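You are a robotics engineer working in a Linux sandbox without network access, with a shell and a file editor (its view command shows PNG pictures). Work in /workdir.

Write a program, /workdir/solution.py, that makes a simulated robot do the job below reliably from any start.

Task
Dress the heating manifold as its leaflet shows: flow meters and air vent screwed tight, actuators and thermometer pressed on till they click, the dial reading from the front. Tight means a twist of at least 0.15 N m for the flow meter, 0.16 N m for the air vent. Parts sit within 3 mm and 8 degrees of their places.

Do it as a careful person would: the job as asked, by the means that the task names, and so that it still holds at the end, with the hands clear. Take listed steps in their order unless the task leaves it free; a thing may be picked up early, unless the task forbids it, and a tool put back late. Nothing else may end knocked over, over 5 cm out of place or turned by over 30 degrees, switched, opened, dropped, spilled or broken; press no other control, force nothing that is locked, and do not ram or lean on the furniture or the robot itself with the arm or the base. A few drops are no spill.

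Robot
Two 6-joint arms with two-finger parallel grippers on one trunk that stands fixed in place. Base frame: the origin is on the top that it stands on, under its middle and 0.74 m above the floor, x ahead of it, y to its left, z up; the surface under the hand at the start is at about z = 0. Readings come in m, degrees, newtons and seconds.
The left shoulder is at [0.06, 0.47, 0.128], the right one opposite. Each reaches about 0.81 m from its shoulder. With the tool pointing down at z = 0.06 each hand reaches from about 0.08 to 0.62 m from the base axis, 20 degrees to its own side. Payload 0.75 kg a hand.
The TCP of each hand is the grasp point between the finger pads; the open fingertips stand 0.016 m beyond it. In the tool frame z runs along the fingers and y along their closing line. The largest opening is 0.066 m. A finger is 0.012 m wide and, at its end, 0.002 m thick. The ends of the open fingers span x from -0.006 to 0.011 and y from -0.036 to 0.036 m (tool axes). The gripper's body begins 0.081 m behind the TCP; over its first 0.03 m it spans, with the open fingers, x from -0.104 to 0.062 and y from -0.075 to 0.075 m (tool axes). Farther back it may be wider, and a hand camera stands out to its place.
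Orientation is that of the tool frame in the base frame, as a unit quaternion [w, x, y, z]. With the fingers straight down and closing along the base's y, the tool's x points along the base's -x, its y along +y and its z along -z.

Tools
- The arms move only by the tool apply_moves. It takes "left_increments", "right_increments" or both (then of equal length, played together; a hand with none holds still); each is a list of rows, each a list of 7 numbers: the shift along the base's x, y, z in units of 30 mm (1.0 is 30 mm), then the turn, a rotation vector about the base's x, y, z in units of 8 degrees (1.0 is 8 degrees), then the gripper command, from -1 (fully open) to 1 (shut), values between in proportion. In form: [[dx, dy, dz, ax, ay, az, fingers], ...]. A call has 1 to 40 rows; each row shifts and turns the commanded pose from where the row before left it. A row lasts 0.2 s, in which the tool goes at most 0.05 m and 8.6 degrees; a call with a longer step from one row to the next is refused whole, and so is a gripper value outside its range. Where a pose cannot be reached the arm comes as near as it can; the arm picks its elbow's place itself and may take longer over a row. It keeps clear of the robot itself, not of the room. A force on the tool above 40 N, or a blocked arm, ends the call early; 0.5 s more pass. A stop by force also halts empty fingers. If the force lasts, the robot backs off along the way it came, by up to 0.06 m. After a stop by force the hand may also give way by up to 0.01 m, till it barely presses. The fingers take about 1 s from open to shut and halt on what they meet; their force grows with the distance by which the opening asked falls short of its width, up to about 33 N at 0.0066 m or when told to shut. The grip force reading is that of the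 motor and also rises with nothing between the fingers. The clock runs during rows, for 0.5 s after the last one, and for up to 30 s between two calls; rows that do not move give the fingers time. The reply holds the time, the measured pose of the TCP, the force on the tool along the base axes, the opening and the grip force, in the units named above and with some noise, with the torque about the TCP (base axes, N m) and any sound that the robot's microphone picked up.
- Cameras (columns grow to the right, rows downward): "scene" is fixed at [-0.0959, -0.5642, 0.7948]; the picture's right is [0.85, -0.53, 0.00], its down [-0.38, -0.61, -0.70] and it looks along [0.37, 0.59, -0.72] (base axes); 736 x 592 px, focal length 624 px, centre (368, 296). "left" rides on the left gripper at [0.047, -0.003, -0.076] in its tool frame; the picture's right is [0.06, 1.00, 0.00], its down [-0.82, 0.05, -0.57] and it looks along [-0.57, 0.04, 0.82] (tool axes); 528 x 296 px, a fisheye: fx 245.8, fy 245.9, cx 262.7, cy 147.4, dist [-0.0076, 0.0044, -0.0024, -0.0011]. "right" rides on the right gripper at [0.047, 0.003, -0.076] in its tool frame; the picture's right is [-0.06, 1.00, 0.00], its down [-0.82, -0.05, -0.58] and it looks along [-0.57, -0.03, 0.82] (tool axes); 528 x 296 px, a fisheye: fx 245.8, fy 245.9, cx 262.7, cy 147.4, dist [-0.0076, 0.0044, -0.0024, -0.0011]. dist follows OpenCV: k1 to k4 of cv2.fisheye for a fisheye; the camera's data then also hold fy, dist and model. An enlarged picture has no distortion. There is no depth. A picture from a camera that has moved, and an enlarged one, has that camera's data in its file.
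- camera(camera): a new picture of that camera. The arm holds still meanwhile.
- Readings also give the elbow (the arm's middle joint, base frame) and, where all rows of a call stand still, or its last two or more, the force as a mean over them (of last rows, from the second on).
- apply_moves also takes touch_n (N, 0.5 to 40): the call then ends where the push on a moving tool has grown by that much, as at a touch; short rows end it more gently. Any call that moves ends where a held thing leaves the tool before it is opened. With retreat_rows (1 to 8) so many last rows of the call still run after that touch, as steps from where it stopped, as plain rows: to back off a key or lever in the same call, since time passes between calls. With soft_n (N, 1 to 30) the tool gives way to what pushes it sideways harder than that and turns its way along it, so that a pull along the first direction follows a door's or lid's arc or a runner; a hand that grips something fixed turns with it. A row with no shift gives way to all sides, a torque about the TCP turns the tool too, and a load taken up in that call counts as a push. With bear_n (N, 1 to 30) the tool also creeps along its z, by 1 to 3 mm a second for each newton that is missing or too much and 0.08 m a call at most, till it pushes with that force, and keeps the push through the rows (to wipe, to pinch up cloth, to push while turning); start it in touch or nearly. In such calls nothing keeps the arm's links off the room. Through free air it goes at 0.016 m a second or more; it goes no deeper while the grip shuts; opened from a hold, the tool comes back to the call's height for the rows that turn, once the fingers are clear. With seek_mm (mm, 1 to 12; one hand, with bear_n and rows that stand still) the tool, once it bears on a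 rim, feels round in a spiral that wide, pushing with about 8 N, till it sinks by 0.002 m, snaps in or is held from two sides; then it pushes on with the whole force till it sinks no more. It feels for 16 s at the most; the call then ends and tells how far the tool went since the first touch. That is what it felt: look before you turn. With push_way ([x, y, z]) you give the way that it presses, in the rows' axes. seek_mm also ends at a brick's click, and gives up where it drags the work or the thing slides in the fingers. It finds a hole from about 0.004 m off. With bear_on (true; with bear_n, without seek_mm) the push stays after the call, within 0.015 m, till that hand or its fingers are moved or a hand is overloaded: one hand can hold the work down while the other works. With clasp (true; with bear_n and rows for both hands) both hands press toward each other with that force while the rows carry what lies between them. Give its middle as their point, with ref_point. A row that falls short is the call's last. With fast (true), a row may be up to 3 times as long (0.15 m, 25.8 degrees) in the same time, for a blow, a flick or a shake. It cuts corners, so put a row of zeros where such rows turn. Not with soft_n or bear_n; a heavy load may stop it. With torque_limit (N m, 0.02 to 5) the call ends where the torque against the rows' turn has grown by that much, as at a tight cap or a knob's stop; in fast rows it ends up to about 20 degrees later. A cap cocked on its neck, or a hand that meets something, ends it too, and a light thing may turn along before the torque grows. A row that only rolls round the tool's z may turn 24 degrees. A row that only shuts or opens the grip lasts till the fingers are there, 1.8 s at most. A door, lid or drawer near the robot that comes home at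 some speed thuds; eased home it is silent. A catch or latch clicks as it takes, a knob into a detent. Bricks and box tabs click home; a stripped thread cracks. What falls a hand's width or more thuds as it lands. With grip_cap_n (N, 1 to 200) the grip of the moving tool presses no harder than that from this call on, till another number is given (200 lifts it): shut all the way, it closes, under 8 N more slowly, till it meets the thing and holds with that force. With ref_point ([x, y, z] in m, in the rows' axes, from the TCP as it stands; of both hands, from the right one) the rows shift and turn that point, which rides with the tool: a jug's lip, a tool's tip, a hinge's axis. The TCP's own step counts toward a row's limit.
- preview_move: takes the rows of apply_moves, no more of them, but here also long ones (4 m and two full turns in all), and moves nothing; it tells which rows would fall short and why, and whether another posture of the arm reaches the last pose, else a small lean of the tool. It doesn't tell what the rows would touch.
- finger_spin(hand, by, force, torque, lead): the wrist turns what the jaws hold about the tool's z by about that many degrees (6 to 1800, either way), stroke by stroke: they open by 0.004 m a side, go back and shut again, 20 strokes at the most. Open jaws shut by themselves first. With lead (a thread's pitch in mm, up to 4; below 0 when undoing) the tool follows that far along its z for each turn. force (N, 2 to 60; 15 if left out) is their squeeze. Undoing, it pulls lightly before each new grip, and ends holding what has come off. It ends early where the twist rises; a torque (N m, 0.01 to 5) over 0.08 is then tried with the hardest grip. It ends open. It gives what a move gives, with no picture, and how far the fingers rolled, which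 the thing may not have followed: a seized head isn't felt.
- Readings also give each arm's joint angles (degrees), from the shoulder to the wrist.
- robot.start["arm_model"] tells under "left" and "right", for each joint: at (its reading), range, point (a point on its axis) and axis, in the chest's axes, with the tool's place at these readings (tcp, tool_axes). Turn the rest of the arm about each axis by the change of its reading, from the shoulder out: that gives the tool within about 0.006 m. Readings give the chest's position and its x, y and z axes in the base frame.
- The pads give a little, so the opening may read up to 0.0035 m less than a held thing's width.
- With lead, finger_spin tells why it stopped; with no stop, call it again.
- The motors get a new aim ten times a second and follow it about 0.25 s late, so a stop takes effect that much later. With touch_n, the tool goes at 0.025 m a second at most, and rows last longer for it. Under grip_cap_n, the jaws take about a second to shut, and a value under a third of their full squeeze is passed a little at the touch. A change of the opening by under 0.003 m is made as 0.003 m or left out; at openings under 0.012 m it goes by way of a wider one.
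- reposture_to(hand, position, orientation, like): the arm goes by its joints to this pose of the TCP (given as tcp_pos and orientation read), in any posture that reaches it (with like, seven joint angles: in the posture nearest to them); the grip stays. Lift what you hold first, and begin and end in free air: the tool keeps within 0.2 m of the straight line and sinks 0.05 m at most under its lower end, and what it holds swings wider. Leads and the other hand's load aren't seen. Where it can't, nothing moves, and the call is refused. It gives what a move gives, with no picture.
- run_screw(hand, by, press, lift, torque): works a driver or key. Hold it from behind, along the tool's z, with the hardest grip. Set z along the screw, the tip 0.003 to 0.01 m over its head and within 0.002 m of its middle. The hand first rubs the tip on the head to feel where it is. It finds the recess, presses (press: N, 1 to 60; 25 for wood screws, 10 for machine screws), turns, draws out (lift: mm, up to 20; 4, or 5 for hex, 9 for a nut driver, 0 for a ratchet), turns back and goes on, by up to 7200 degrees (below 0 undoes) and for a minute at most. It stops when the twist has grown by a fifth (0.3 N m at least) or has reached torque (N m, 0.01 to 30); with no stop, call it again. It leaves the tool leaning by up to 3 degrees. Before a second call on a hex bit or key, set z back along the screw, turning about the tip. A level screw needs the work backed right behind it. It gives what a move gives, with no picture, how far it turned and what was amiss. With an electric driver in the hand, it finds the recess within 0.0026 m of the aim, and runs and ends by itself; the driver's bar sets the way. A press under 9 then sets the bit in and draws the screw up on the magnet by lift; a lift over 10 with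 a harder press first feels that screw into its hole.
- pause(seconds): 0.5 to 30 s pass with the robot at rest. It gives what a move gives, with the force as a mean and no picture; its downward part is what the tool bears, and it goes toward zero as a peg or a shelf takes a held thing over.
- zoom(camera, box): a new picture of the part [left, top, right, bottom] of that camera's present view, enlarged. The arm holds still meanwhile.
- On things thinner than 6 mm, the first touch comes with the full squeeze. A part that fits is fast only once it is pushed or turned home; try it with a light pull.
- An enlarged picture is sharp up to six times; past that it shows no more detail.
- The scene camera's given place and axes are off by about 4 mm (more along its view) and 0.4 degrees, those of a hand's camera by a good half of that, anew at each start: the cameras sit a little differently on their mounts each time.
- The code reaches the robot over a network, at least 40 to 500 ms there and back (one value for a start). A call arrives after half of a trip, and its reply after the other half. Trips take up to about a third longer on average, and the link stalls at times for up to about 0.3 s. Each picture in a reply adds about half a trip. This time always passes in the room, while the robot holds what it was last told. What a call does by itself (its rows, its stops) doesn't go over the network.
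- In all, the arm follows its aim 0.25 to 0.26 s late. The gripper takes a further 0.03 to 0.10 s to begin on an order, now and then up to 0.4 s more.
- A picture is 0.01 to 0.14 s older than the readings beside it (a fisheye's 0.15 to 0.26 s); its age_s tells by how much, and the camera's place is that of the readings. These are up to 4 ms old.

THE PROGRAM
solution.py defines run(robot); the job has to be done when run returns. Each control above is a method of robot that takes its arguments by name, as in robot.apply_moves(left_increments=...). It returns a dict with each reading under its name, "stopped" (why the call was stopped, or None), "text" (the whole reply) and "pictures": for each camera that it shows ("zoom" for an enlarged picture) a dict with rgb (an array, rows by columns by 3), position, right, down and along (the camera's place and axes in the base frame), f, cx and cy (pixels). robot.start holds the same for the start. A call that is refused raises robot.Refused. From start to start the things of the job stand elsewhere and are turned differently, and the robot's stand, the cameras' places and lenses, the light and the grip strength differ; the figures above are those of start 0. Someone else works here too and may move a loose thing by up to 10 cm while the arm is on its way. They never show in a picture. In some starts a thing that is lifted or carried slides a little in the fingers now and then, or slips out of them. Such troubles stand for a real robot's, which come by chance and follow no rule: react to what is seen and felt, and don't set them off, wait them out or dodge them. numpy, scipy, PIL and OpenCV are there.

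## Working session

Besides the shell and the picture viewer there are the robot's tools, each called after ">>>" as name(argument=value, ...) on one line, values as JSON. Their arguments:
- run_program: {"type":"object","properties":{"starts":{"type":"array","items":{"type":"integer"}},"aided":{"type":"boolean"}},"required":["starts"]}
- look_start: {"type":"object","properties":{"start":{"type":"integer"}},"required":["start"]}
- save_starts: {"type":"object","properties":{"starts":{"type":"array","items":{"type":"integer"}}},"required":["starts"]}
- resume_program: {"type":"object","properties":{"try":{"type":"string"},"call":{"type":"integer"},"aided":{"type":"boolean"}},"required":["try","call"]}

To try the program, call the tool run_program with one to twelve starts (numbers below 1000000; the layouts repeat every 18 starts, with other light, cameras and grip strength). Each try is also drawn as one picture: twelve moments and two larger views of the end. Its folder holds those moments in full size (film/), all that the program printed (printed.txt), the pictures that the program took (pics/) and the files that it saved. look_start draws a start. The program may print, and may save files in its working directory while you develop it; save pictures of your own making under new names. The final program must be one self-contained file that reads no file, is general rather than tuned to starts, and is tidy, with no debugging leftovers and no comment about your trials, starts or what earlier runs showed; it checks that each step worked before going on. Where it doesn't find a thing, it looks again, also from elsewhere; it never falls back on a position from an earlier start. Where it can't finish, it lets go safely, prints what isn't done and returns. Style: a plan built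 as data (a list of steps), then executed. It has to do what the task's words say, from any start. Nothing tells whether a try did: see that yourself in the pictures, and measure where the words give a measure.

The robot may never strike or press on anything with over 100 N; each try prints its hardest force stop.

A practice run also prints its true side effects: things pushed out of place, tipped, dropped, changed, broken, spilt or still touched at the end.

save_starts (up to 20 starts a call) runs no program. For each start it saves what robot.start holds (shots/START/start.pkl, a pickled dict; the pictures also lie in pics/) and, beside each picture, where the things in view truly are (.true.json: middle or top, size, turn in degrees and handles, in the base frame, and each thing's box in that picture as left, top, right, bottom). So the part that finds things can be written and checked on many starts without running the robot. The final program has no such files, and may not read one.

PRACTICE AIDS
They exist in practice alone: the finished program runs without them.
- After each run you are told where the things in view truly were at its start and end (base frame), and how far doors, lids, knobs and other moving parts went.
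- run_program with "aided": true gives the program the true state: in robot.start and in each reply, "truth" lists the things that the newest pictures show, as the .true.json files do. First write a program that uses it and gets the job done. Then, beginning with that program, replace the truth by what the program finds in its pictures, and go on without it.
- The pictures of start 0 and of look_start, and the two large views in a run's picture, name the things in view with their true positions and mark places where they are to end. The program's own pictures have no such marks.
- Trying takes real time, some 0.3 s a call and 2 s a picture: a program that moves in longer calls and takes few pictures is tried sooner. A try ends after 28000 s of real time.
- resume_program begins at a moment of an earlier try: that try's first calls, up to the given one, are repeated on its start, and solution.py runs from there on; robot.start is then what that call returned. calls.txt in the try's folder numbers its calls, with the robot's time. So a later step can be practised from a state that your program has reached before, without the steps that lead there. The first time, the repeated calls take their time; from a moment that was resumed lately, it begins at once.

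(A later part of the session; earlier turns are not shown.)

```bash
cd /workdir; mkdir -p tmp; python3 -c "
from PIL import Image
for g in range(3):
    W=Image.new('RGB',(736*3,592*2))
    for i in range(6):
        im=Image.open(f'shots/{g*6+i}/pics/000_scene.png').convert('RGB')
        W.paste(im,((i%3)*736,(i//3)*592))
    W.save(f'tmp/scenes{g}.png')
"
```

```text
(no output)
```

View /workdir/tmp/scenes0.png

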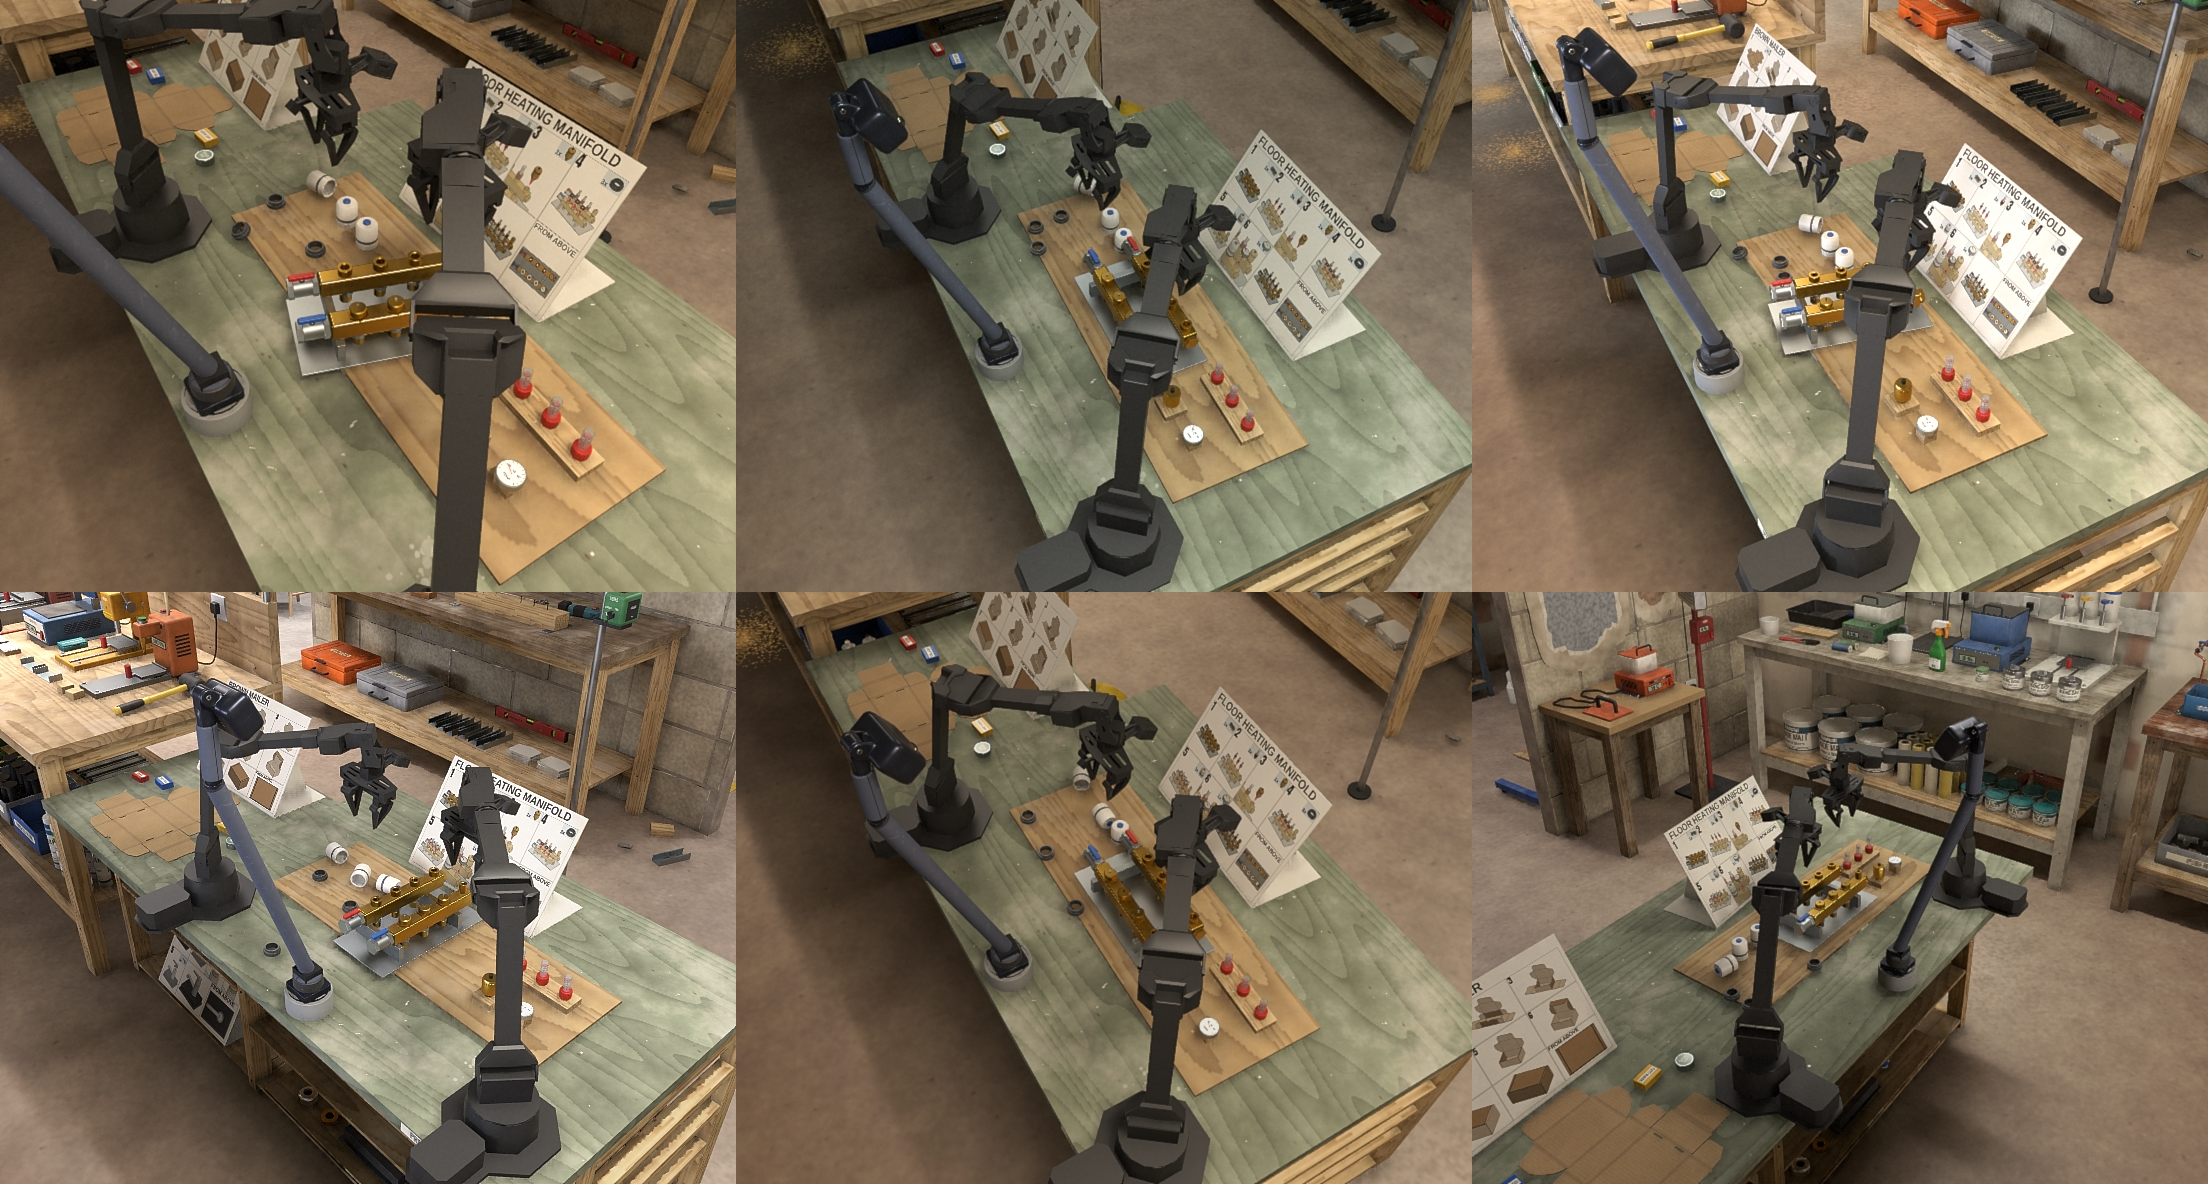

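>>> look_start(start=11)

```text
time_s: 0.0
left_tcp_pos: [0.318, 0.1536, 0.2603]
left_orientation: [-0.005, 0.002, 1.0, 0.007]
left_wrist_force: [0.3, 0.3, -0.2]
left_moment: [-0.02, -0.03, 0.02]
left_width: 0.066
left_finger_force: 0.1
left_joint angles: [50.8, 11.0, 0.0, 69.6, 0.0, 100.3, 50.6]
left_elbow: [0.133, 0.38, 0.411]
right_tcp_pos: [0.3412, -0.0911, 0.2595]
right_orientation: [-0.005, -0.002, 1.0, -0.006]
right_wrist_force: [0.2, -0.8, -0.4]
right_moment: [0.03, -0.08, -0.03]
right_width: 0.066
right_finger_force: 0.0
right_joint angles: [53.4, 27.0, 0.0, 45.3, 0.1, 108.7, 53.2]
right_elbow: [0.1729, -0.318, 0.3681]
chest position: [0.0001, -0.0001, 0.1281]
chest axes: [[1.0, 0.0004, 0.0], [-0.0004, 1.0, 0.0], [0.0, 0.0, 1.0]]
pictures: runs/002_start11/pics/000_scene.png, runs/002_start11/pics/000_right.png, runs/002_start11/pics/000_left.png
```

```bash
cd /workdir; cat > solution.py <<'EOF'
import numpy as np
from scipy.spatial.transform import Rotation as Rot

def proj(p, X):
    d = np.asarray(X) - p['position']
    x, y, z = d @ p['right'], d @ p['down'], d @ p['along']
    return p['cx'] + p['f'] * x / z, p['cy'] + p['f'] * y / z

def run(robot):
    s = robot.start
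    print(s['truth'])
    r = robot.apply_moves(left_increments=[[-0.3, 1, 0, 0, 0, 0, -1]] * 8, right_increments=[[-0.3, -1, 0, 0, 0, 0, -1]] * 10)  if False else robot.apply_moves(left_increments=[[-0.1, 1, 0, 0, 0, 0, -1]] * 10, right_increments=[[-0.1, -1, 0, 0, 0, 0, -1]] * 10)
    print(r['text'], r.keys(), r['pictures'].keys())
    r = robot.camera(camera='scene')
    p = r['pictures']['scene']
    T = {t['name']: t for t in r['truth']['things']} if isinstance(r['truth'], dict) else {t['name']: t for t in r['truth']}
    print(T)
    l, t, rr, b = T['manifold leaflet']['box']
    z = robot.zoom(camera='scene', box=[l, t, rr, b])
    print(z['text'], {k: v for k, v in z['pictures']['zoom'].items() if k != 'rgb'}, z['pictures']['zoom']['rgb'].shape)
    w, h = (rr - l) / 3, (b - t) / 2
    for i in range(3):
        for j in range(2):
            robot.zoom(camera='scene', box=[int(l + i * w - 10), int(t + j * h - 5), int(l + (i + 1) * w + 10), int(t + (j + 1) * h + 5)])
    for n in ['heating manifold', 'air vent', 'dial thermometer', 'flow meter', 'actuator', 'adapter ring']:
        if n in T and 'box' in T[n]:
            l, t, rr, b = T[n]['box']
            cx, cy, w = (l + rr) / 2, (t + b) / 2, max(rr - l, b - t, 90) / 2 + 5
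            robot.zoom(camera='scene', box=[int(cx - w), int(cy - w), int(cx + w), int(cy + w)])
EOF
```

```text
(no output)
```

>>> run_program(starts=[11], aided=true)

```text
start 11: the program crashed; ended at 3 s after 2 calls; force stops 0; side effects: none; picture: runs/003_start11/film.png
truly, at the start (base frame, m): heating manifold middle [0.318, 0.028, 0.061], turned -176.0 degrees; adapter ring middle [0.219, 0.367, 0.017], turned -27.0 degrees; adapter ring middle [0.223, 0.254, 0.017], turned -130.0 degrees; adapter ring middle [0.288, 0.251, 0.017], turned 33.0 degrees; actuator middle [0.384, 0.332, 0.036], turned -92.0 degrees; actuator middle [0.382, 0.257, 0.036], turned -92.0 degrees; actuator middle [0.38, 0.182, 0.036], turned -92.0 degrees; flow meter middle [0.379, -0.248, 0.049], turned -92.0 degrees; flow meter middle [0.377, -0.308, 0.049], turned -92.0 degrees; flow meter middle [0.375, -0.368, 0.049], turned -92.0 degrees; air vent middle [0.268, -0.255, 0.046], turned -92.0 degrees; dial thermometer middle [0.266, -0.345, 0.03], turned -92.0 degrees; manifold kit board middle [0.335, -0.022, 0.017], turned -92.0 degrees; manifold leaflet middle [0.643, -0.092, 0.133], turned -84.0 degrees
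truly, at the end (base frame, m): heating manifold middle [0.318, 0.028, 0.061], turned -176.0 degrees; adapter ring middle [0.219, 0.367, 0.017], turned -27.0 degrees; adapter ring middle [0.223, 0.254, 0.017], turned -130.0 degrees; adapter ring middle [0.288, 0.251, 0.017], turned 33.0 degrees; actuator middle [0.384, 0.332, 0.036], turned -92.0 degrees; actuator middle [0.382, 0.257, 0.036], turned -92.0 degrees; actuator middle [0.38, 0.182, 0.036], turned -92.0 degrees; flow meter middle [0.379, -0.248, 0.049], turned -92.0 degrees; flow meter middle [0.377, -0.308, 0.049], turned -92.0 degrees; flow meter middle [0.375, -0.368, 0.049], turned -92.0 degrees; air vent middle [0.268, -0.255, 0.046], turned -92.0 degrees; dial thermometer middle [0.266, -0.345, 0.03], turned -92.0 degrees; wax tin middle [0.23, 0.635, 0.01], turned -90.0 degrees; yellow carton middle [0.265, 0.715, 0.009], turned -84.0 degrees; brown mailer right lid wing middle [0.276, 0.796, 0.002], turned to 0.0 degrees (shut 90.0, open 0.0); manifold kit board middle [0.335, -0.022, 0.017], turned -92.0 degrees
truly, parts that move: brown mailer right lid wing turns from 90 (shut) to 0 (open) degrees: 0 at the start, 0 to 0 on the way, 0 at the end
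ft_moment', 'left_width', 'left_finger_force', 'left_joint angles', 'left_elbow', 'right_tcp_pos', 'right_orientation', 'right_wrist_force', 'right_moment', 'right_width', 'right_finger_force', 'right_joint angles', 'right_elbow', "left joints allow a turn about the tool's z of", "right joints allow a turn about the tool's z of", 'chest position', 'chest axes', 'truth', 'pictures']) dict_keys([])
{'heating manifold': {'name': 'heating manifold', 'centre': [0.318, 0.028, 0.061], 'size': [0.33, 0.17, 0.103], 'yaw': -176.0, 'tilt': 0, 'foot_top_z': [0.009, 0.112]}, 'adapter ring': {'name': 'adapter ring', 'centre': [0.288, 0.251, 0.017], 'size': [0.038, 0.038, 0.015], 'yaw': 33.0, 'tilt': 0, 'foot_top_z': [0.009, 0.024]}, 'actuator': {'name': 'actuator', 'centre': [0.38, 0.182, 0.036], 'size': [0.042, 0.042, 0.054], 'yaw': -92.0, 'tilt': 0, 'foot_top_z': [0.009, 0.063]}, 'flow meter': {'name': 'flow meter', 'centre': [0.375, -0.368, 0.049], 'size': [0.026, 0.026, 0.069], 'yaw': -92.0, 'tilt': 0, 'foot_top_z': [0.014, 0.083]}, 'air vent': {'name': 'air vent', 'centre': [0.268, -0.255, 0.046], 'size': [0.034, 0.034, 0.064], 'yaw': -92.0, 'tilt': 0, 'foot_top_z': [0.014, 0.078]}, 'dial thermometer': {'name': 'dial thermometer', 'centre': [0.266, -0.345, 0.03], 'size': [0.041, 0.041, 0.034], 'yaw': -92.0, 'tilt': 0, 'foot_top_z': [0.013, 0.047]}, 'wax tin': {'name': 'wax tin', 'centre': [0.23, 0.635, 0.01], 'size': [0.042, 0.042, 0.019], 'yaw': -90.0, 'tilt': 0, 'foot_top_z': [0.0, 0.019]}, 'yellow carton': {'name': 'yellow carton', 'centre': [0.265, 0.715, 0.009], 'size': [0.055, 0.035, 0.018], 'yaw': -84.0, 'tilt': 0, 'foot_top_z': [0.0, 0.018]}, 'brown mailer right lid wing': {'name': 'brown mailer right lid wing', 'centre': [0.276, 0.796, 0.002], 'handles': [[0.287, 0.774,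 0.002]], 'moves': 'turns', 'axis': [-1.0, 0.0, 0.0], 'pivot': [0.273, 0.818, 0.002], 'now': 0.0, 'shut_open': [90.0, 0.0]}, 'manifold kit board': {'name': 'manifold kit board', 'centre': [0.335, -0.022, 0.017], 'size': [0.84, 0.3, 0.033], 'yaw': -92.0, 'tilt': 0, 'foot_top_z': [0.0, 0.033]}}
Traceback (most recent call last):
  File "solution.py", line 18, in run
    l, t, rr, b = T['manifold leaflet']['box']
                  ~^^^^^^^^^^^^^^^^^^^^
KeyError: 'manifold leaflet'
```

```bash
cd /workdir; cat runs/003_start11/printed.txt | head -40 | cut -c1-400; cat > solution.py <<'EOF'
import numpy as np
from scipy.spatial.transform import Rotation as Rot

def proj(p, X):
    d = np.asarray(X) - p['position']
    x, y, z = d @ p['right'], d @ p['down'], d @ p['along']
    return p['cx'] + p['f'] * x / z, p['cy'] + p['f'] * y / z

def run(robot):
    s = robot.start
    r = robot.apply_moves(left_increments=[[-0.3, 0.3, 0, 0, 0, 0, -1]] * 12, right_increments=[[-0.6, -1.3, -0.3, 0, 0, 0, -1]] * 12)
    r = robot.camera(camera='scene')
    p = r['pictures']['scene']
    T = {t['name']: t for t in r['truth']}
    l, t, rr, b = 399, 60, 647, 324
    z = robot.zoom(camera='scene', box=[l, t, rr, b])
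    print(z['text'], {k: v for k, v in z['pictures']['zoom'].items() if k != 'rgb'}, z['pictures']['zoom']['rgb'].shape)
    w, h = (rr - l) / 2, (b - t) / 3
    for i in range(2):
        for j in range(3):
            robot.zoom(camera='scene', box=[int(l + i * w - 10), int(t + j * h - 5), int(l + (i + 1) * w + 10), int(t + (j + 1) * h + 5)])
    for n in ['heating manifold', 'air vent', 'dial thermometer', 'flow meter', 'actuator', 'adapter ring']:
        if n in T:
            cx, cy = proj(p, T[n]['centre'])
            w = 110 if n == 'heating manifold' else 50
            robot.zoom(camera='scene', box=[int(cx - w), int(cy - w*.8), int(cx + w), int(cy + w*.8)])
EOF
```

```text
[{'name': 'heating manifold', 'centre': [0.318, 0.028, 0.061], 'size': [0.33, 0.17, 0.103], 'yaw': -176.0, 'tilt': 0, 'foot_top_z': [0.009, 0.112]}, {'name': 'adapter ring', 'centre': [0.219, 0.367, 0.017], 'size': [0.038, 0.038, 0.015], 'yaw': -27.0, 'tilt': 0, 'foot_top_z': [0.009, 0.024]}, {'name': 'adapter ring', 'centre': [0.223, 0.254, 0.017], 'size': [0.038, 0.038, 0.015], 'yaw': -130.0, 't
time_s: 2.6
left_tcp_pos: [0.2896, 0.4531, 0.2645]
left_orientation: [-0.004, 0.002, 1.0, -0.002]
left_wrist_force: [9.2, -1.1, 4.0]
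left_moment: [-0.16, -0.29, 0.02]
left_width: 0.066
left_finger_force: 0.0
left_joint angles: [4.0, -23.6, 0.0, 106.5, 0.3, 97.7, 3.8]
left_elbow: [-0.0049, 0.4751, 0.4269]
right_tcp_pos: [0.3128, -0.3908, 0.2647]
right_orientation: [-0.004, -0.001, 1.0, 0.0]
right_wrist_force: [9.2, 3.8, 3.7]
right_moment: [-0.05, -0.34, -0.07]
right_width: 0.066
right_finger_force: 0.1
right_joint angles: [17.3, -17.2, 0.0, 101.0, 0.2, 96.7, 17.1]
right_elbow: [0.0301, -0.4789, 0.4321]
left joints allow a turn about the tool's z of: [170.0, -170.0]
right joints allow a turn about the tool's z of: [150.0, -190.0]
chest position: [0.0001, -0.0001, 0.1281]
chest axes: [[1.0, 0.0, 0.0], [0.0, 1.0, 0.0], [0.0, 0.0, 1.0]] dict_keys(['stopped', 'text', 'time_s', 'left_tcp_pos', 'left_orientation', 'left_wrist_force', 'left_moment', 'left_width', 'left_finger_force', 'left_joint angles', 'left_elbow', 'right_tcp_pos', 'right_orientation', 'right_wrist_force', 'right_moment', 'right_width', 'right_finger_force', 'right_joint angles', 'right_elbow', "left 
{'heating manifold': {'name': 'heating manifold', 'centre': [0.318, 0.028, 0.061], 'size': [0.33, 0.17, 0.103], 'yaw': -176.0, 'tilt': 0, 'foot_top_z': [0.009, 0.112]}, 'adapter ring': {'name': 'adapter ring', 'centre': [0.288, 0.251, 0.017], 'size': [0.038, 0.038, 0.015], 'yaw': 33.0, 'tilt': 0, 'foot_top_z': [0.009, 0.024]}, 'actuator': {'name': 'actuator', 'centre': [0.38, 0.182, 0.036], 'size'
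Traceback (most recent call last):
  File "solution.py", line 18, in run
    l, t, rr, b = T['manifold leaflet']['box']
                  ~^^^^^^^^^^^^^^^^^^^^
KeyError: 'manifold leaflet'
```

>>> run_program(starts=[0], aided=true)

```text
start 0: the program ran to its end; ended at 4 s after 15 calls; force stops 0; side effects: none; picture: runs/004_start0/film.png
truly, at the start (base frame, m): heating manifold middle [0.313, 0.009, 0.061], turned -18.0 degrees; adapter ring middle [0.292, 0.401, 0.017], turned -63.0 degrees; adapter ring middle [0.29, 0.229, 0.017], turned -40.0 degrees; adapter ring middle [0.193, 0.355, 0.015], turned -178.0 degrees; actuator middle [0.392, 0.392, 0.03], turned 131.0 degrees; actuator middle [0.387, 0.274, 0.036], turned -91.0 degrees; actuator middle [0.386, 0.199, 0.036], turned -91.0 degrees; flow meter middle [0.391, -0.231, 0.049], turned -91.0 degrees; flow meter middle [0.391, -0.291, 0.049], turned -91.0 degrees; flow meter middle [0.39, -0.351, 0.049], turned -91.0 degrees; air vent middle [0.281, -0.24, 0.046], turned -91.0 degrees; dial thermometer middle [0.28, -0.33, 0.03], turned -91.0 degrees; manifold kit board middle [0.344, -0.005, 0.017], turned -91.0 degrees; manifold leaflet middle [0.623, 0.086, 0.133], turned -90.0 degrees
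truly, at the end (base frame, m): heating manifold middle [0.313, 0.009, 0.061], turned -18.0 degrees; adapter ring middle [0.292, 0.401, 0.017], turned -63.0 degrees; adapter ring middle [0.29, 0.229, 0.017], turned -40.0 degrees; adapter ring middle [0.193, 0.355, 0.015], turned -178.0 degrees; actuator middle [0.392, 0.392, 0.03], turned 131.0 degrees; actuator middle [0.387, 0.274, 0.036], turned -91.0 degrees; actuator middle [0.386, 0.199, 0.036], turned -91.0 degrees; flow meter middle [0.391, -0.231, 0.049], turned -91.0 degrees; flow meter middle [0.391, -0.291, 0.049], turned -91.0 degrees; flow meter middle [0.39, -0.351, 0.049], turned -91.0 degrees; air vent middle [0.281, -0.24, 0.046], turned -91.0 degrees; dial thermometer middle [0.28, -0.33, 0.03], turned -91.0 degrees; wax tin middle [0.23, 0.635, 0.01], turned -90.0 degrees; manifold kit board middle [0.344, -0.005, 0.017], turned -91.0 degrees
2.24 times; it has an f, cx and cy of its own {'position': array([-0.0959, -0.5642,  0.7948]), 'right': array([ 0.8497, -0.5273,  0.    ]), 'down': array([-0.3771, -0.6076, -0.699 ]), 'along': array([ 0.3686,  0.5939, -0.7151]), 'f': 1399.6, 'cx': 20.4, 'cy': 529.2, 'age_s': 0.085} (592, 736, 3)
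```

```bash
cd /workdir; ls runs/004_start0 runs/004_start0/pics; cat runs/004_start0/calls.txt | cut -c1-200; cat runs/004_start0/printed.txt | tail -5| cut -c1-600
```

```text
runs/004_start0:
calls.txt
film
film.png
pics
printed.txt
solution.py

runs/004_start0/pics:
000_left.json
000_left.png
000_right.json
000_right.png
000_scene.json
000_scene.png
002_scene.json
002_scene.png
003_zoom.json
003_zoom.png
004_zoom.json
004_zoom.png
005_zoom.json
005_zoom.png
006_zoom.json
006_zoom.png
007_zoom.json
007_zoom.png
008_zoom.json
008_zoom.png
009_zoom.json
009_zoom.png
010_zoom.json
010_zoom.png
011_zoom.json
011_zoom.png
012_zoom.json
012_zoom.png
013_zoom.json
013_zoom.png
014_zoom.json
014_zoom.png
015_zoom.json
015_zoom.png
1 3.0 s apply_moves
2 3.1 s camera
3 3.2 s zoom
4 3.3 s zoom
5 3.4 s zoom
6 3.5 s zoom
7 3.6 s zoom
8 3.7 s zoom
9 3.8 s zoom
10 3.9 s zoom
11 4.0 s zoom
12 4.1 s zoom
13 4.2 s zoom
14 4.3 s zoom
15 4.4 s zoom
2.24 times; it has an f, cx and cy of its own {'position': array([-0.0959, -0.5642,  0.7948]), 'right': array([ 0.8497, -0.5273,  0.    ]), 'down': array([-0.3771, -0.6076, -0.699 ]), 'along': array([ 0.3686,  0.5939, -0.7151]), 'f': 1399.6, 'cx': 20.4, 'cy': 529.2, 'age_s': 0.085} (592, 736, 3)
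```

View /workdir/runs/004_start0/pics/003_zoom.png

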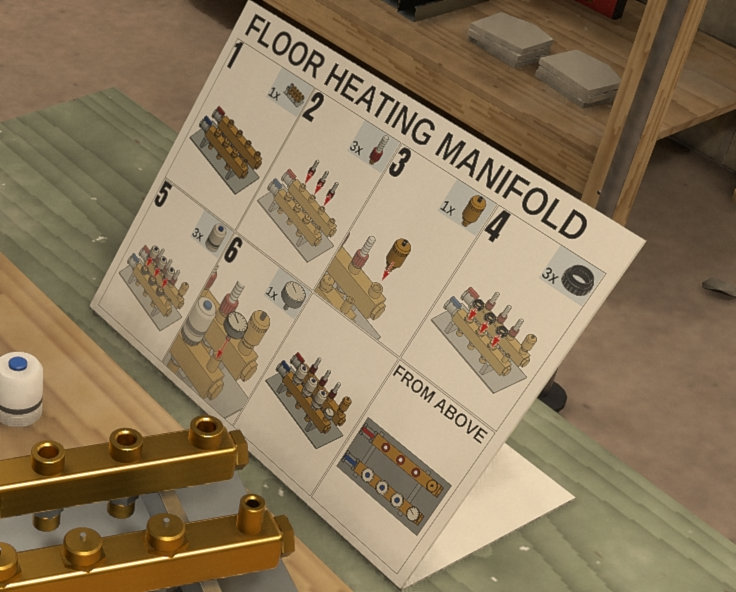

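```bash
cd /workdir; cat > mont.py <<'EOF'
import sys
from PIL import Image, ImageDraw
def mont(files, out, cols=3, scale=1.0, label=True):
    ims=[Image.open(f).convert('RGB') for f in files]
    ims=[im.resize((int(im.width*scale),int(im.height*scale)),Image.LANCZOS) if scale!=1 else im for im in ims]
    w=max(i.width for i in ims); h=max(i.height for i in ims)
    rows=(len(ims)+cols-1)//cols
    W=Image.new('RGB',(w*cols,h*rows))
    for k,(im,f) in enumerate(zip(ims,files)):
        W.paste(im,((k%cols)*w,(k//cols)*h))
        if label: ImageDraw.Draw(W).text(((k%cols)*w+3,(k//cols)*h+3),f.split('/')[-1],fill=(0,255,255))
    W.save(out)
if __name__=='__main__':
    mont(sys.argv[4:],sys.argv[1],int(sys.argv[2]),float(sys.argv[3]))
EOF
python3 mont.py tmp/a.png 3 1 runs/004_start0/pics/01[0-5]_zoom.png
```

```text
(no output)
```

View /workdir/tmp/a.png

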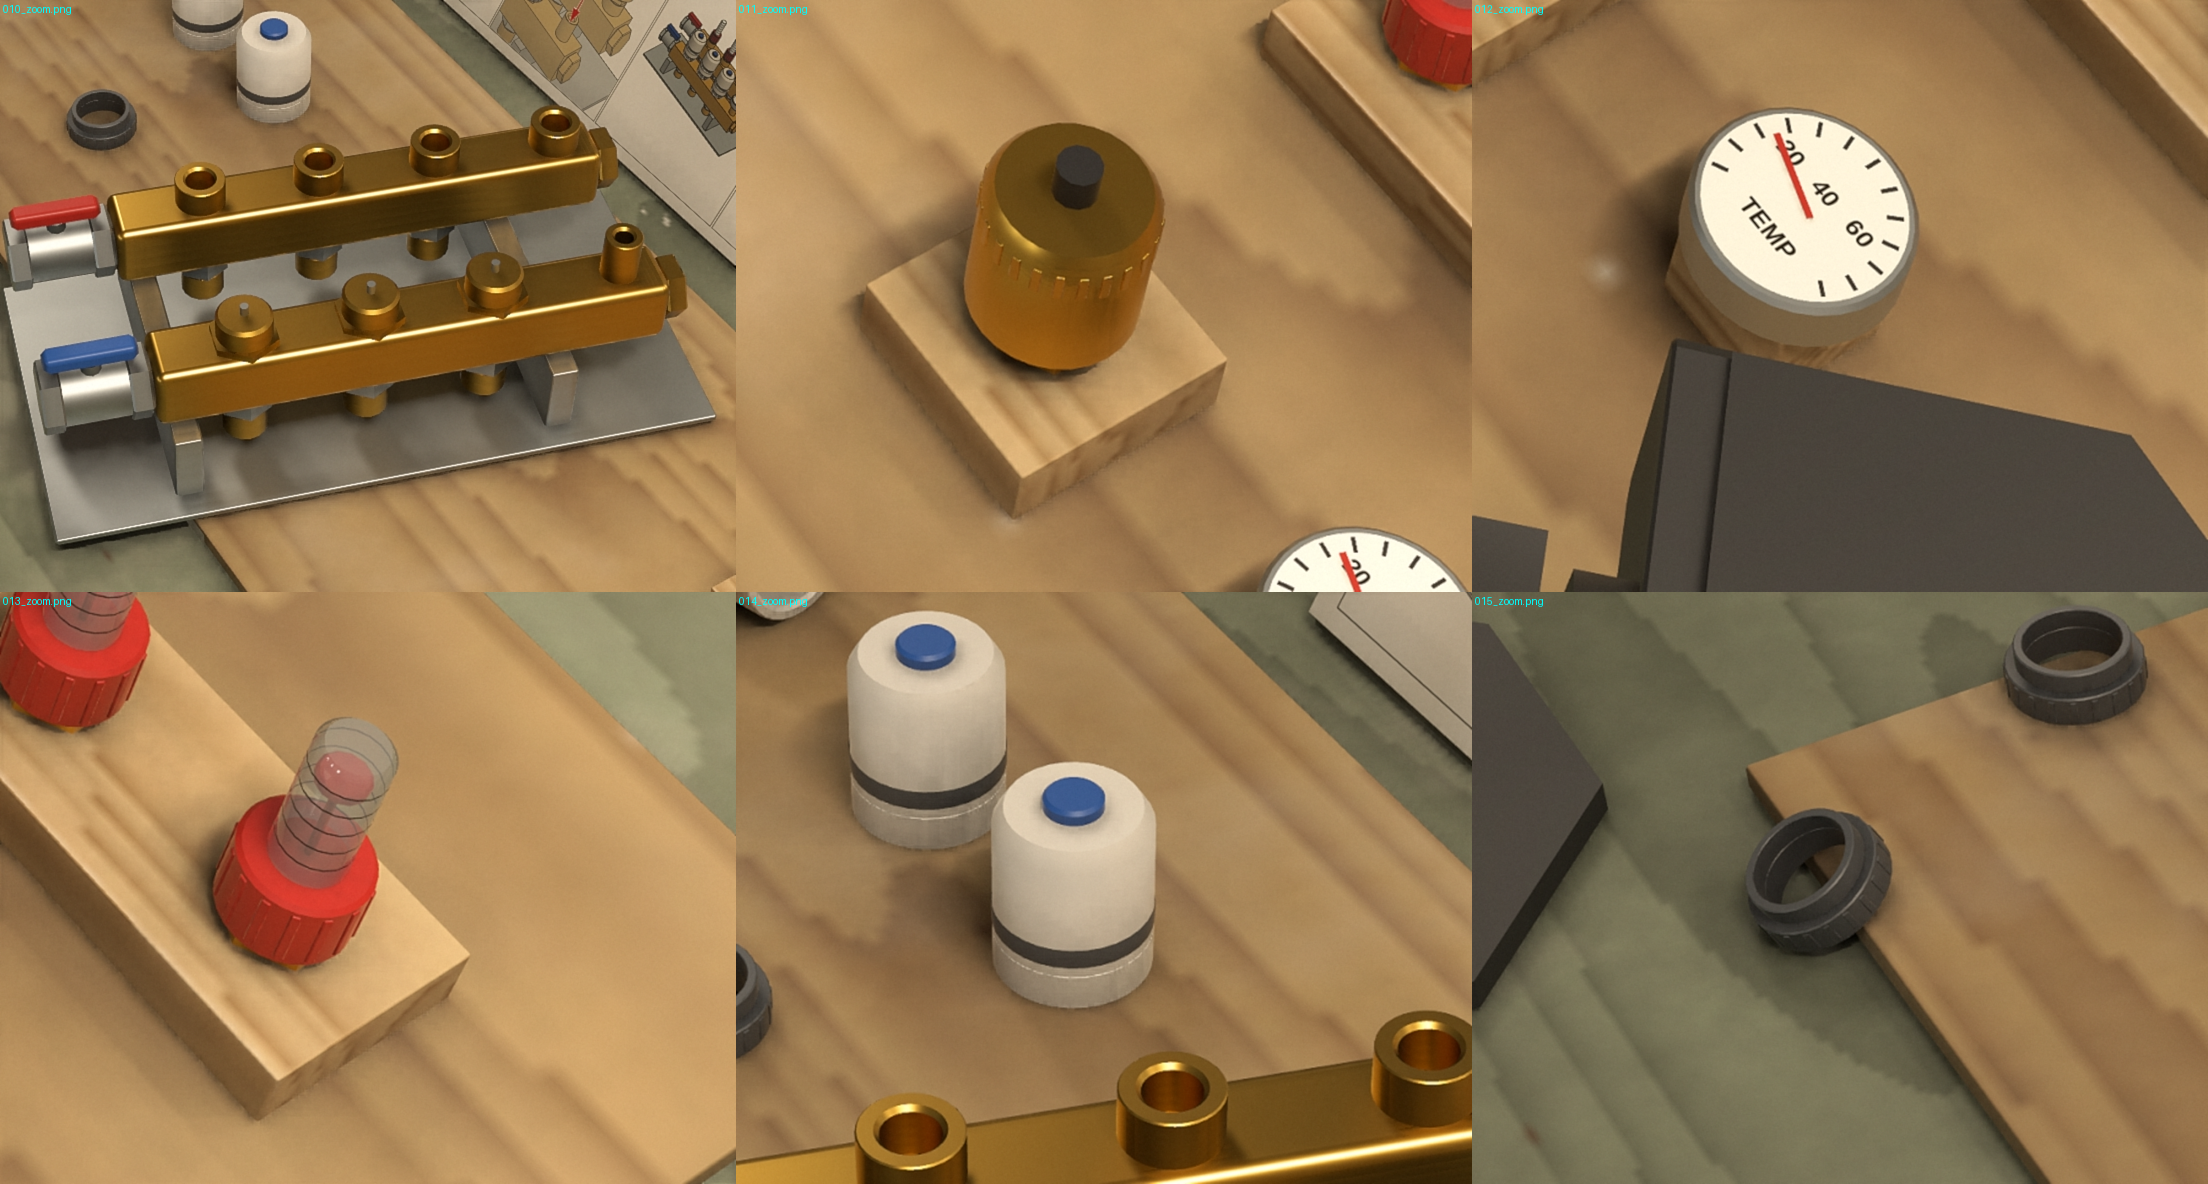

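```bash
cd /workdir; python3 mont.py tmp/a.png 3 1 runs/004_start0/pics/00[4-9]_zoom.png
```

```text
(no output)
```

View /workdir/tmp/a.png

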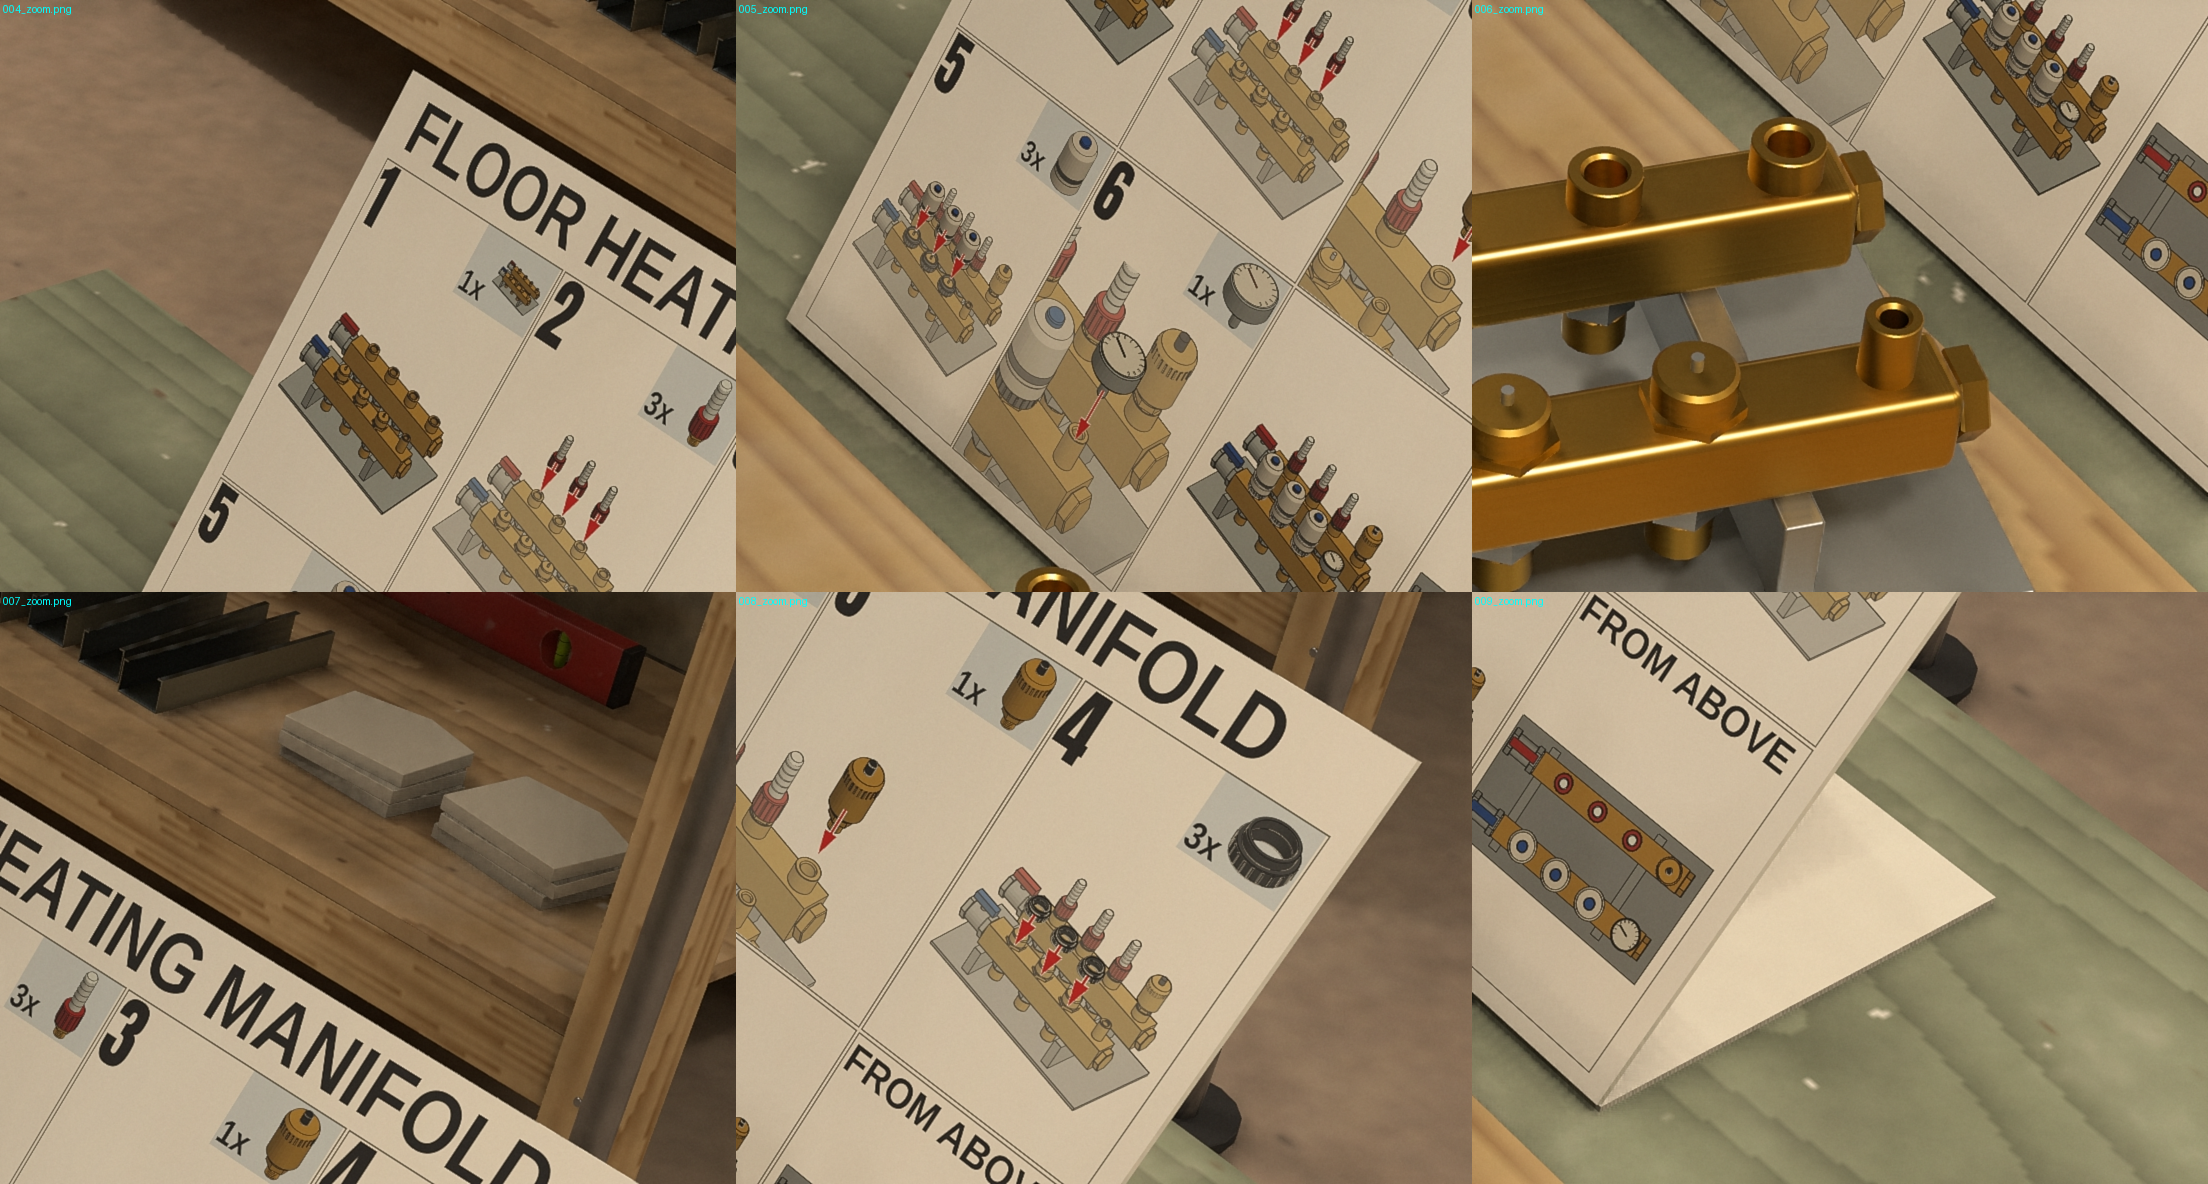

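```bash
cd /workdir
cat > solution.py <<'EOF'
import numpy as np, pickle, os
from scipy.spatial.transform import Rotation as Rot
def quatR(q): return Rot.from_quat([q[1],q[2],q[3],q[0]]).as_matrix()
DOWN=np.diag([-1.,1,-1])
def Rz(a): return Rot.from_euler('z',a,degrees=True).as_matrix()
def Ry(a): return Rot.from_euler('y',a,degrees=True).as_matrix()
def run(robot):
    print(os.getcwd(), os.listdir('.'))
    st={'r':robot.start}
    log=[]
    def pose(h): return np.array(st['r'][h+'_tcp_pos']), quatR(st['r'][h+'_orientation'])
    def go(h,p,R,g=-1,**kw):
        p0,R0=pose(h)
        d=np.array(p)-p0; w=Rot.from_matrix(R@R0.T).as_rotvec(degrees=True)
        n=int(max(1,np.ceil(np.linalg.norm(d)/0.03),np.ceil(np.linalg.norm(w)/8)))
        rows=[[*(d/n/0.03),*(w/n/8),g]]*n
        st['r']=robot.apply_moves(**{h+'_increments':[[float(x) for x in r] for r in rows]},**kw)
        p1,R1=pose(h)
        print(h,'go d',np.round(d*1000,1),'err',np.round((p1-p)*1000,1),np.round(Rot.from_matrix(R1@R.T).as_rotvec(degrees=True),1),'F',st['r'][h+'_wrist_force'],st['r']['stopped'],st['r'][h+'_joint angles'])
    def shot(c,box=None):
        r=robot.camera(camera=c) if box is None else robot.zoom(camera=c,box=box)
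        log.append({k:v for k,v in r.items()})
        return r
    go('right',[0.2,-0.4,0.25],DOWN)
    for i in range(4): go('left',[0.28,0.08,0.2],DOWN)
    r=shot('left'); print(r['text'])
    shot('left',[140,0,388,200])
    shot('left',[220,60,308,131])
    for i in range(4): go('left',[0.28,0.04,0.16],DOWN)
    shot('left')
    for i in range(3): go('left',[0.28,0.04,0.2],Rz(-60)@DOWN)
    shot('left')
    for i in range(3): go('left',[0.28,0.04,0.2],Rz(180-1)@DOWN)
    shot('left')
    for i in range(3): go('left',[0.28,0.04,0.2],Rz(90)@DOWN)
    shot('left')
    for i in range(3): go('left',[0.30,0.25,0.2],Ry(25)@DOWN)
    shot('left')
    for i in range(1): go('left',[0.30,0.25,0.2],Ry(25)@DOWN,g=1)
    st['r']=robot.pause(seconds=1)
    shot('left')
    shot('scene')
    pickle.dump(log,open('log.pkl','wb'))
EOF
```

```text
(no output)
```

>>> run_program(starts=[8], aided=true)

```text
start 8: the program ran to its end; ended at 29 s after 33 calls; force stops 0; side effects: none; picture: runs/005_start8/film.png
truly, at the start (base frame, m): heating manifold middle [0.32, -0.017, 0.061], turned -91.0 degrees; adapter ring middle [0.265, 0.383, 0.017], turned -124.0 degrees; adapter ring middle [0.218, 0.186, 0.017], turned 10.0 degrees; adapter ring middle [0.205, 0.278, 0.017], turned 152.0 degrees; actuator middle [0.385, 0.337, 0.036], turned -91.0 degrees; actuator middle [0.384, 0.262, 0.036], turned -91.0 degrees; actuator middle [0.383, 0.187, 0.036], turned -91.0 degrees; flow meter middle [0.387, -0.243, 0.049], turned -91.0 degrees; flow meter middle [0.386, -0.303, 0.049], turned -91.0 degrees; flow meter middle [0.386, -0.363, 0.049], turned -91.0 degrees; air vent middle [0.277, -0.251, 0.046], turned -91.0 degrees; dial thermometer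 middle [0.276, -0.341, 0.03], turned -91.0 degrees; manifold kit board middle [0.34, -0.017, 0.017], turned -91.0 degrees; manifold leaflet middle [0.655, -0.042, 0.133], turned -96.0 degrees
truly, at the end (base frame, m): heating manifold middle [0.32, -0.017, 0.061], turned -91.0 degrees; adapter ring middle [0.265, 0.383, 0.017], turned -124.0 degrees; adapter ring middle [0.218, 0.186, 0.017], turned 10.0 degrees; adapter ring middle [0.205, 0.278, 0.017], turned 152.0 degrees; actuator middle [0.385, 0.337, 0.036], turned -91.0 degrees; actuator middle [0.384, 0.262, 0.036], turned -91.0 degrees; actuator middle [0.383, 0.187, 0.036], turned -91.0 degrees; flow meter middle [0.387, -0.243, 0.049], turned -91.0 degrees; flow meter middle [0.386, -0.303, 0.049], turned -91.0 degrees; flow meter middle [0.386, -0.363, 0.049], turned -91.0 degrees; air vent middle [0.277, -0.251, 0.046], turned -91.0 degrees; dial thermometer middle [0.276, -0.341, 0.03], turned -91.0 degrees; manifold kit board middle [0.34, -0.017, 0.017], turned -91.0 degrees; manifold leaflet middle [0.655, -0.042, 0.133], turned -96.0 degrees
] None [60.6, 18.0, 0.0, 71.3, -0.2, 90.2, 60.6]
left go d [-2.2  2.6  0.9] err [ 0.  -1.4 -1.6] [0.  0.1 0.1] F [4.4, -7.0, 1.5] None [60.6, 18.0, 0.0, 71.4, 0.1, 90.7, 60.6]
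taken
left go d [  0.  -38.6 -38.4] err [-2.9  6.2  1. ] [ 0.5  0.3 -0.1] F [-7.6, 13.3, -2.7] None [62.8, 24.6, 0.0, 68.3, 0.2, 87.8, 62.7]
left go d [ 2.9 -6.2 -1. ] err [ 0.4 -0.5 -0.6] [-0.1  0.1 -0.1] F [-5.9, 13.5, -2.7] None [62.8, 25.7, 0.0, 66.8, 0.2, 87.5, 62.7]
left go d [-0.4  0.5  0.6] err [ 1.  -1.1 -0.5] [-0.1 -0.3  0.5] F [0.1, 4.1, 0.2] None [63.0, 25.7, 0.0, 66.8, -0.2, 87.3, 63.4]
left go d [-1.   1.1  0.5] err [ 0.1 -0.6 -0.2] [ 0.  -0.1  0.2] F [-5.0, 10.4, -4.9] None [63.0, 25.7, 0.0, 66.7, -0.1, 87.5, 63.1]
left go d [-0.1  0.6 40.2] err [-3.3 -0.8  1. ] [-0.   1.1 -0.2] F [-6.7, 15.2, -6.9] None [62.9, 26.1, 0.0, 58.2, 0.9, 96.2, 2.8]
left go d [ 3.3  0.8 -1. ] err [-0.3 -0.6  0.8] [ 0.3  0.3 -0.3] F [-7.4, 14.8, -5.4] None [62.9, 26.4, 0.0, 57.8, 0.2, 96.4, 2.7]
left go d [ 0.3  0.6 -0.8] err [ 1.5 -2.7 -2.6] [-0.1  0.1 -0.2] F [5.7, -11.0, 5.8] None [62.8, 26.5, 0.0, 58.2, 0.1, 95.3, 2.6]
left go d [-1.5  2.7  2.6] err [0.3 2.6 3.2] [0.7 1.6 0.4] F [-9.3, 16.6, -7.9] None [62.3, 26.5, 0.0, 57.1, 1.0, 97.6, -118.3]
left go d [-0.3 -2.6 -3.2] err [ 1.8 -0.5 -1.7] [ 0.5  0.5 -0. ] F [6.5, -10.1, 4.7] None [62.6, 26.6, 0.0, 58.0, 0.2, 96.0, -118.4]
left go d [-1.8  0.5  1.7] err [ 1.5 -0.2 -7.6] [ 0.6  0.5 -0. ] F [10.0, -17.9, 5.4] None [62.7, 26.6, 0.0, 59.2, 0.1, 95.1, -118.4]
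left go d [-1.5  0.2  7.6] err [-2.8 -0.5 -0.3] [ 0.5  1.6 32.1] F [-4.1, 6.9, -6.5] None [62.6, 26.3, 0.0, 58.2, 1.5, 96.3, -175.1]
left go d [2.8 0.5 0.3] err [-2.8 -0.7  0.4] [ 0.4  1.6 32.1] F [-3.6, 7.6, -6.8] None [62.6, 26.3, 0.0, 58.1, 1.5, 96.3, -175.1]
left go d [ 2.8  0.7 -0.4] err [-3.3 -1.   0.6] [ 0.4  1.6 31.9] F [2.4, -4.7, 0.0] None [62.7, 26.3, 0.0, 58.0, 1.5, 96.3, -175.2]
left go d [ 23.3 211.   -0.6] err [ -24.  -211.5    0.8] [ 28.2 -13.8 119.2] F [1.5, -2.1, 0.0] None [62.8, 26.3, 0.0, 58.0, 1.5, 96.3, -175.2]
left go d [ 24.  211.5  -0.8] err [ -25.1 -211.7    1. ] [ 28.1 -13.8 119. ] F [5.7, -11.6, 4.7] None [62.9, 26.3, 0.0, 58.0, 1.5, 96.3, -175.2]
left go d [ 25.1 211.7  -1. ] err [-2.520e+01 -2.118e+02  2.000e-01] [ 28.1 -13.8 118.9] F [8.3, -15.9, 6.2] None [63.0, 26.3, 0.0, 58.2, 1.5, 96.2, -175.3]
left go d [ 2.520e+01  2.118e+02 -2.000e-01] err [ -26.7 -211.7   -2.2] [ 27.9 -14.1 118.8] F [2.1, -4.1, -3.3] None [63.2, 26.0, 0.0, 59.0, 1.2, 95.7, -175.3]
```

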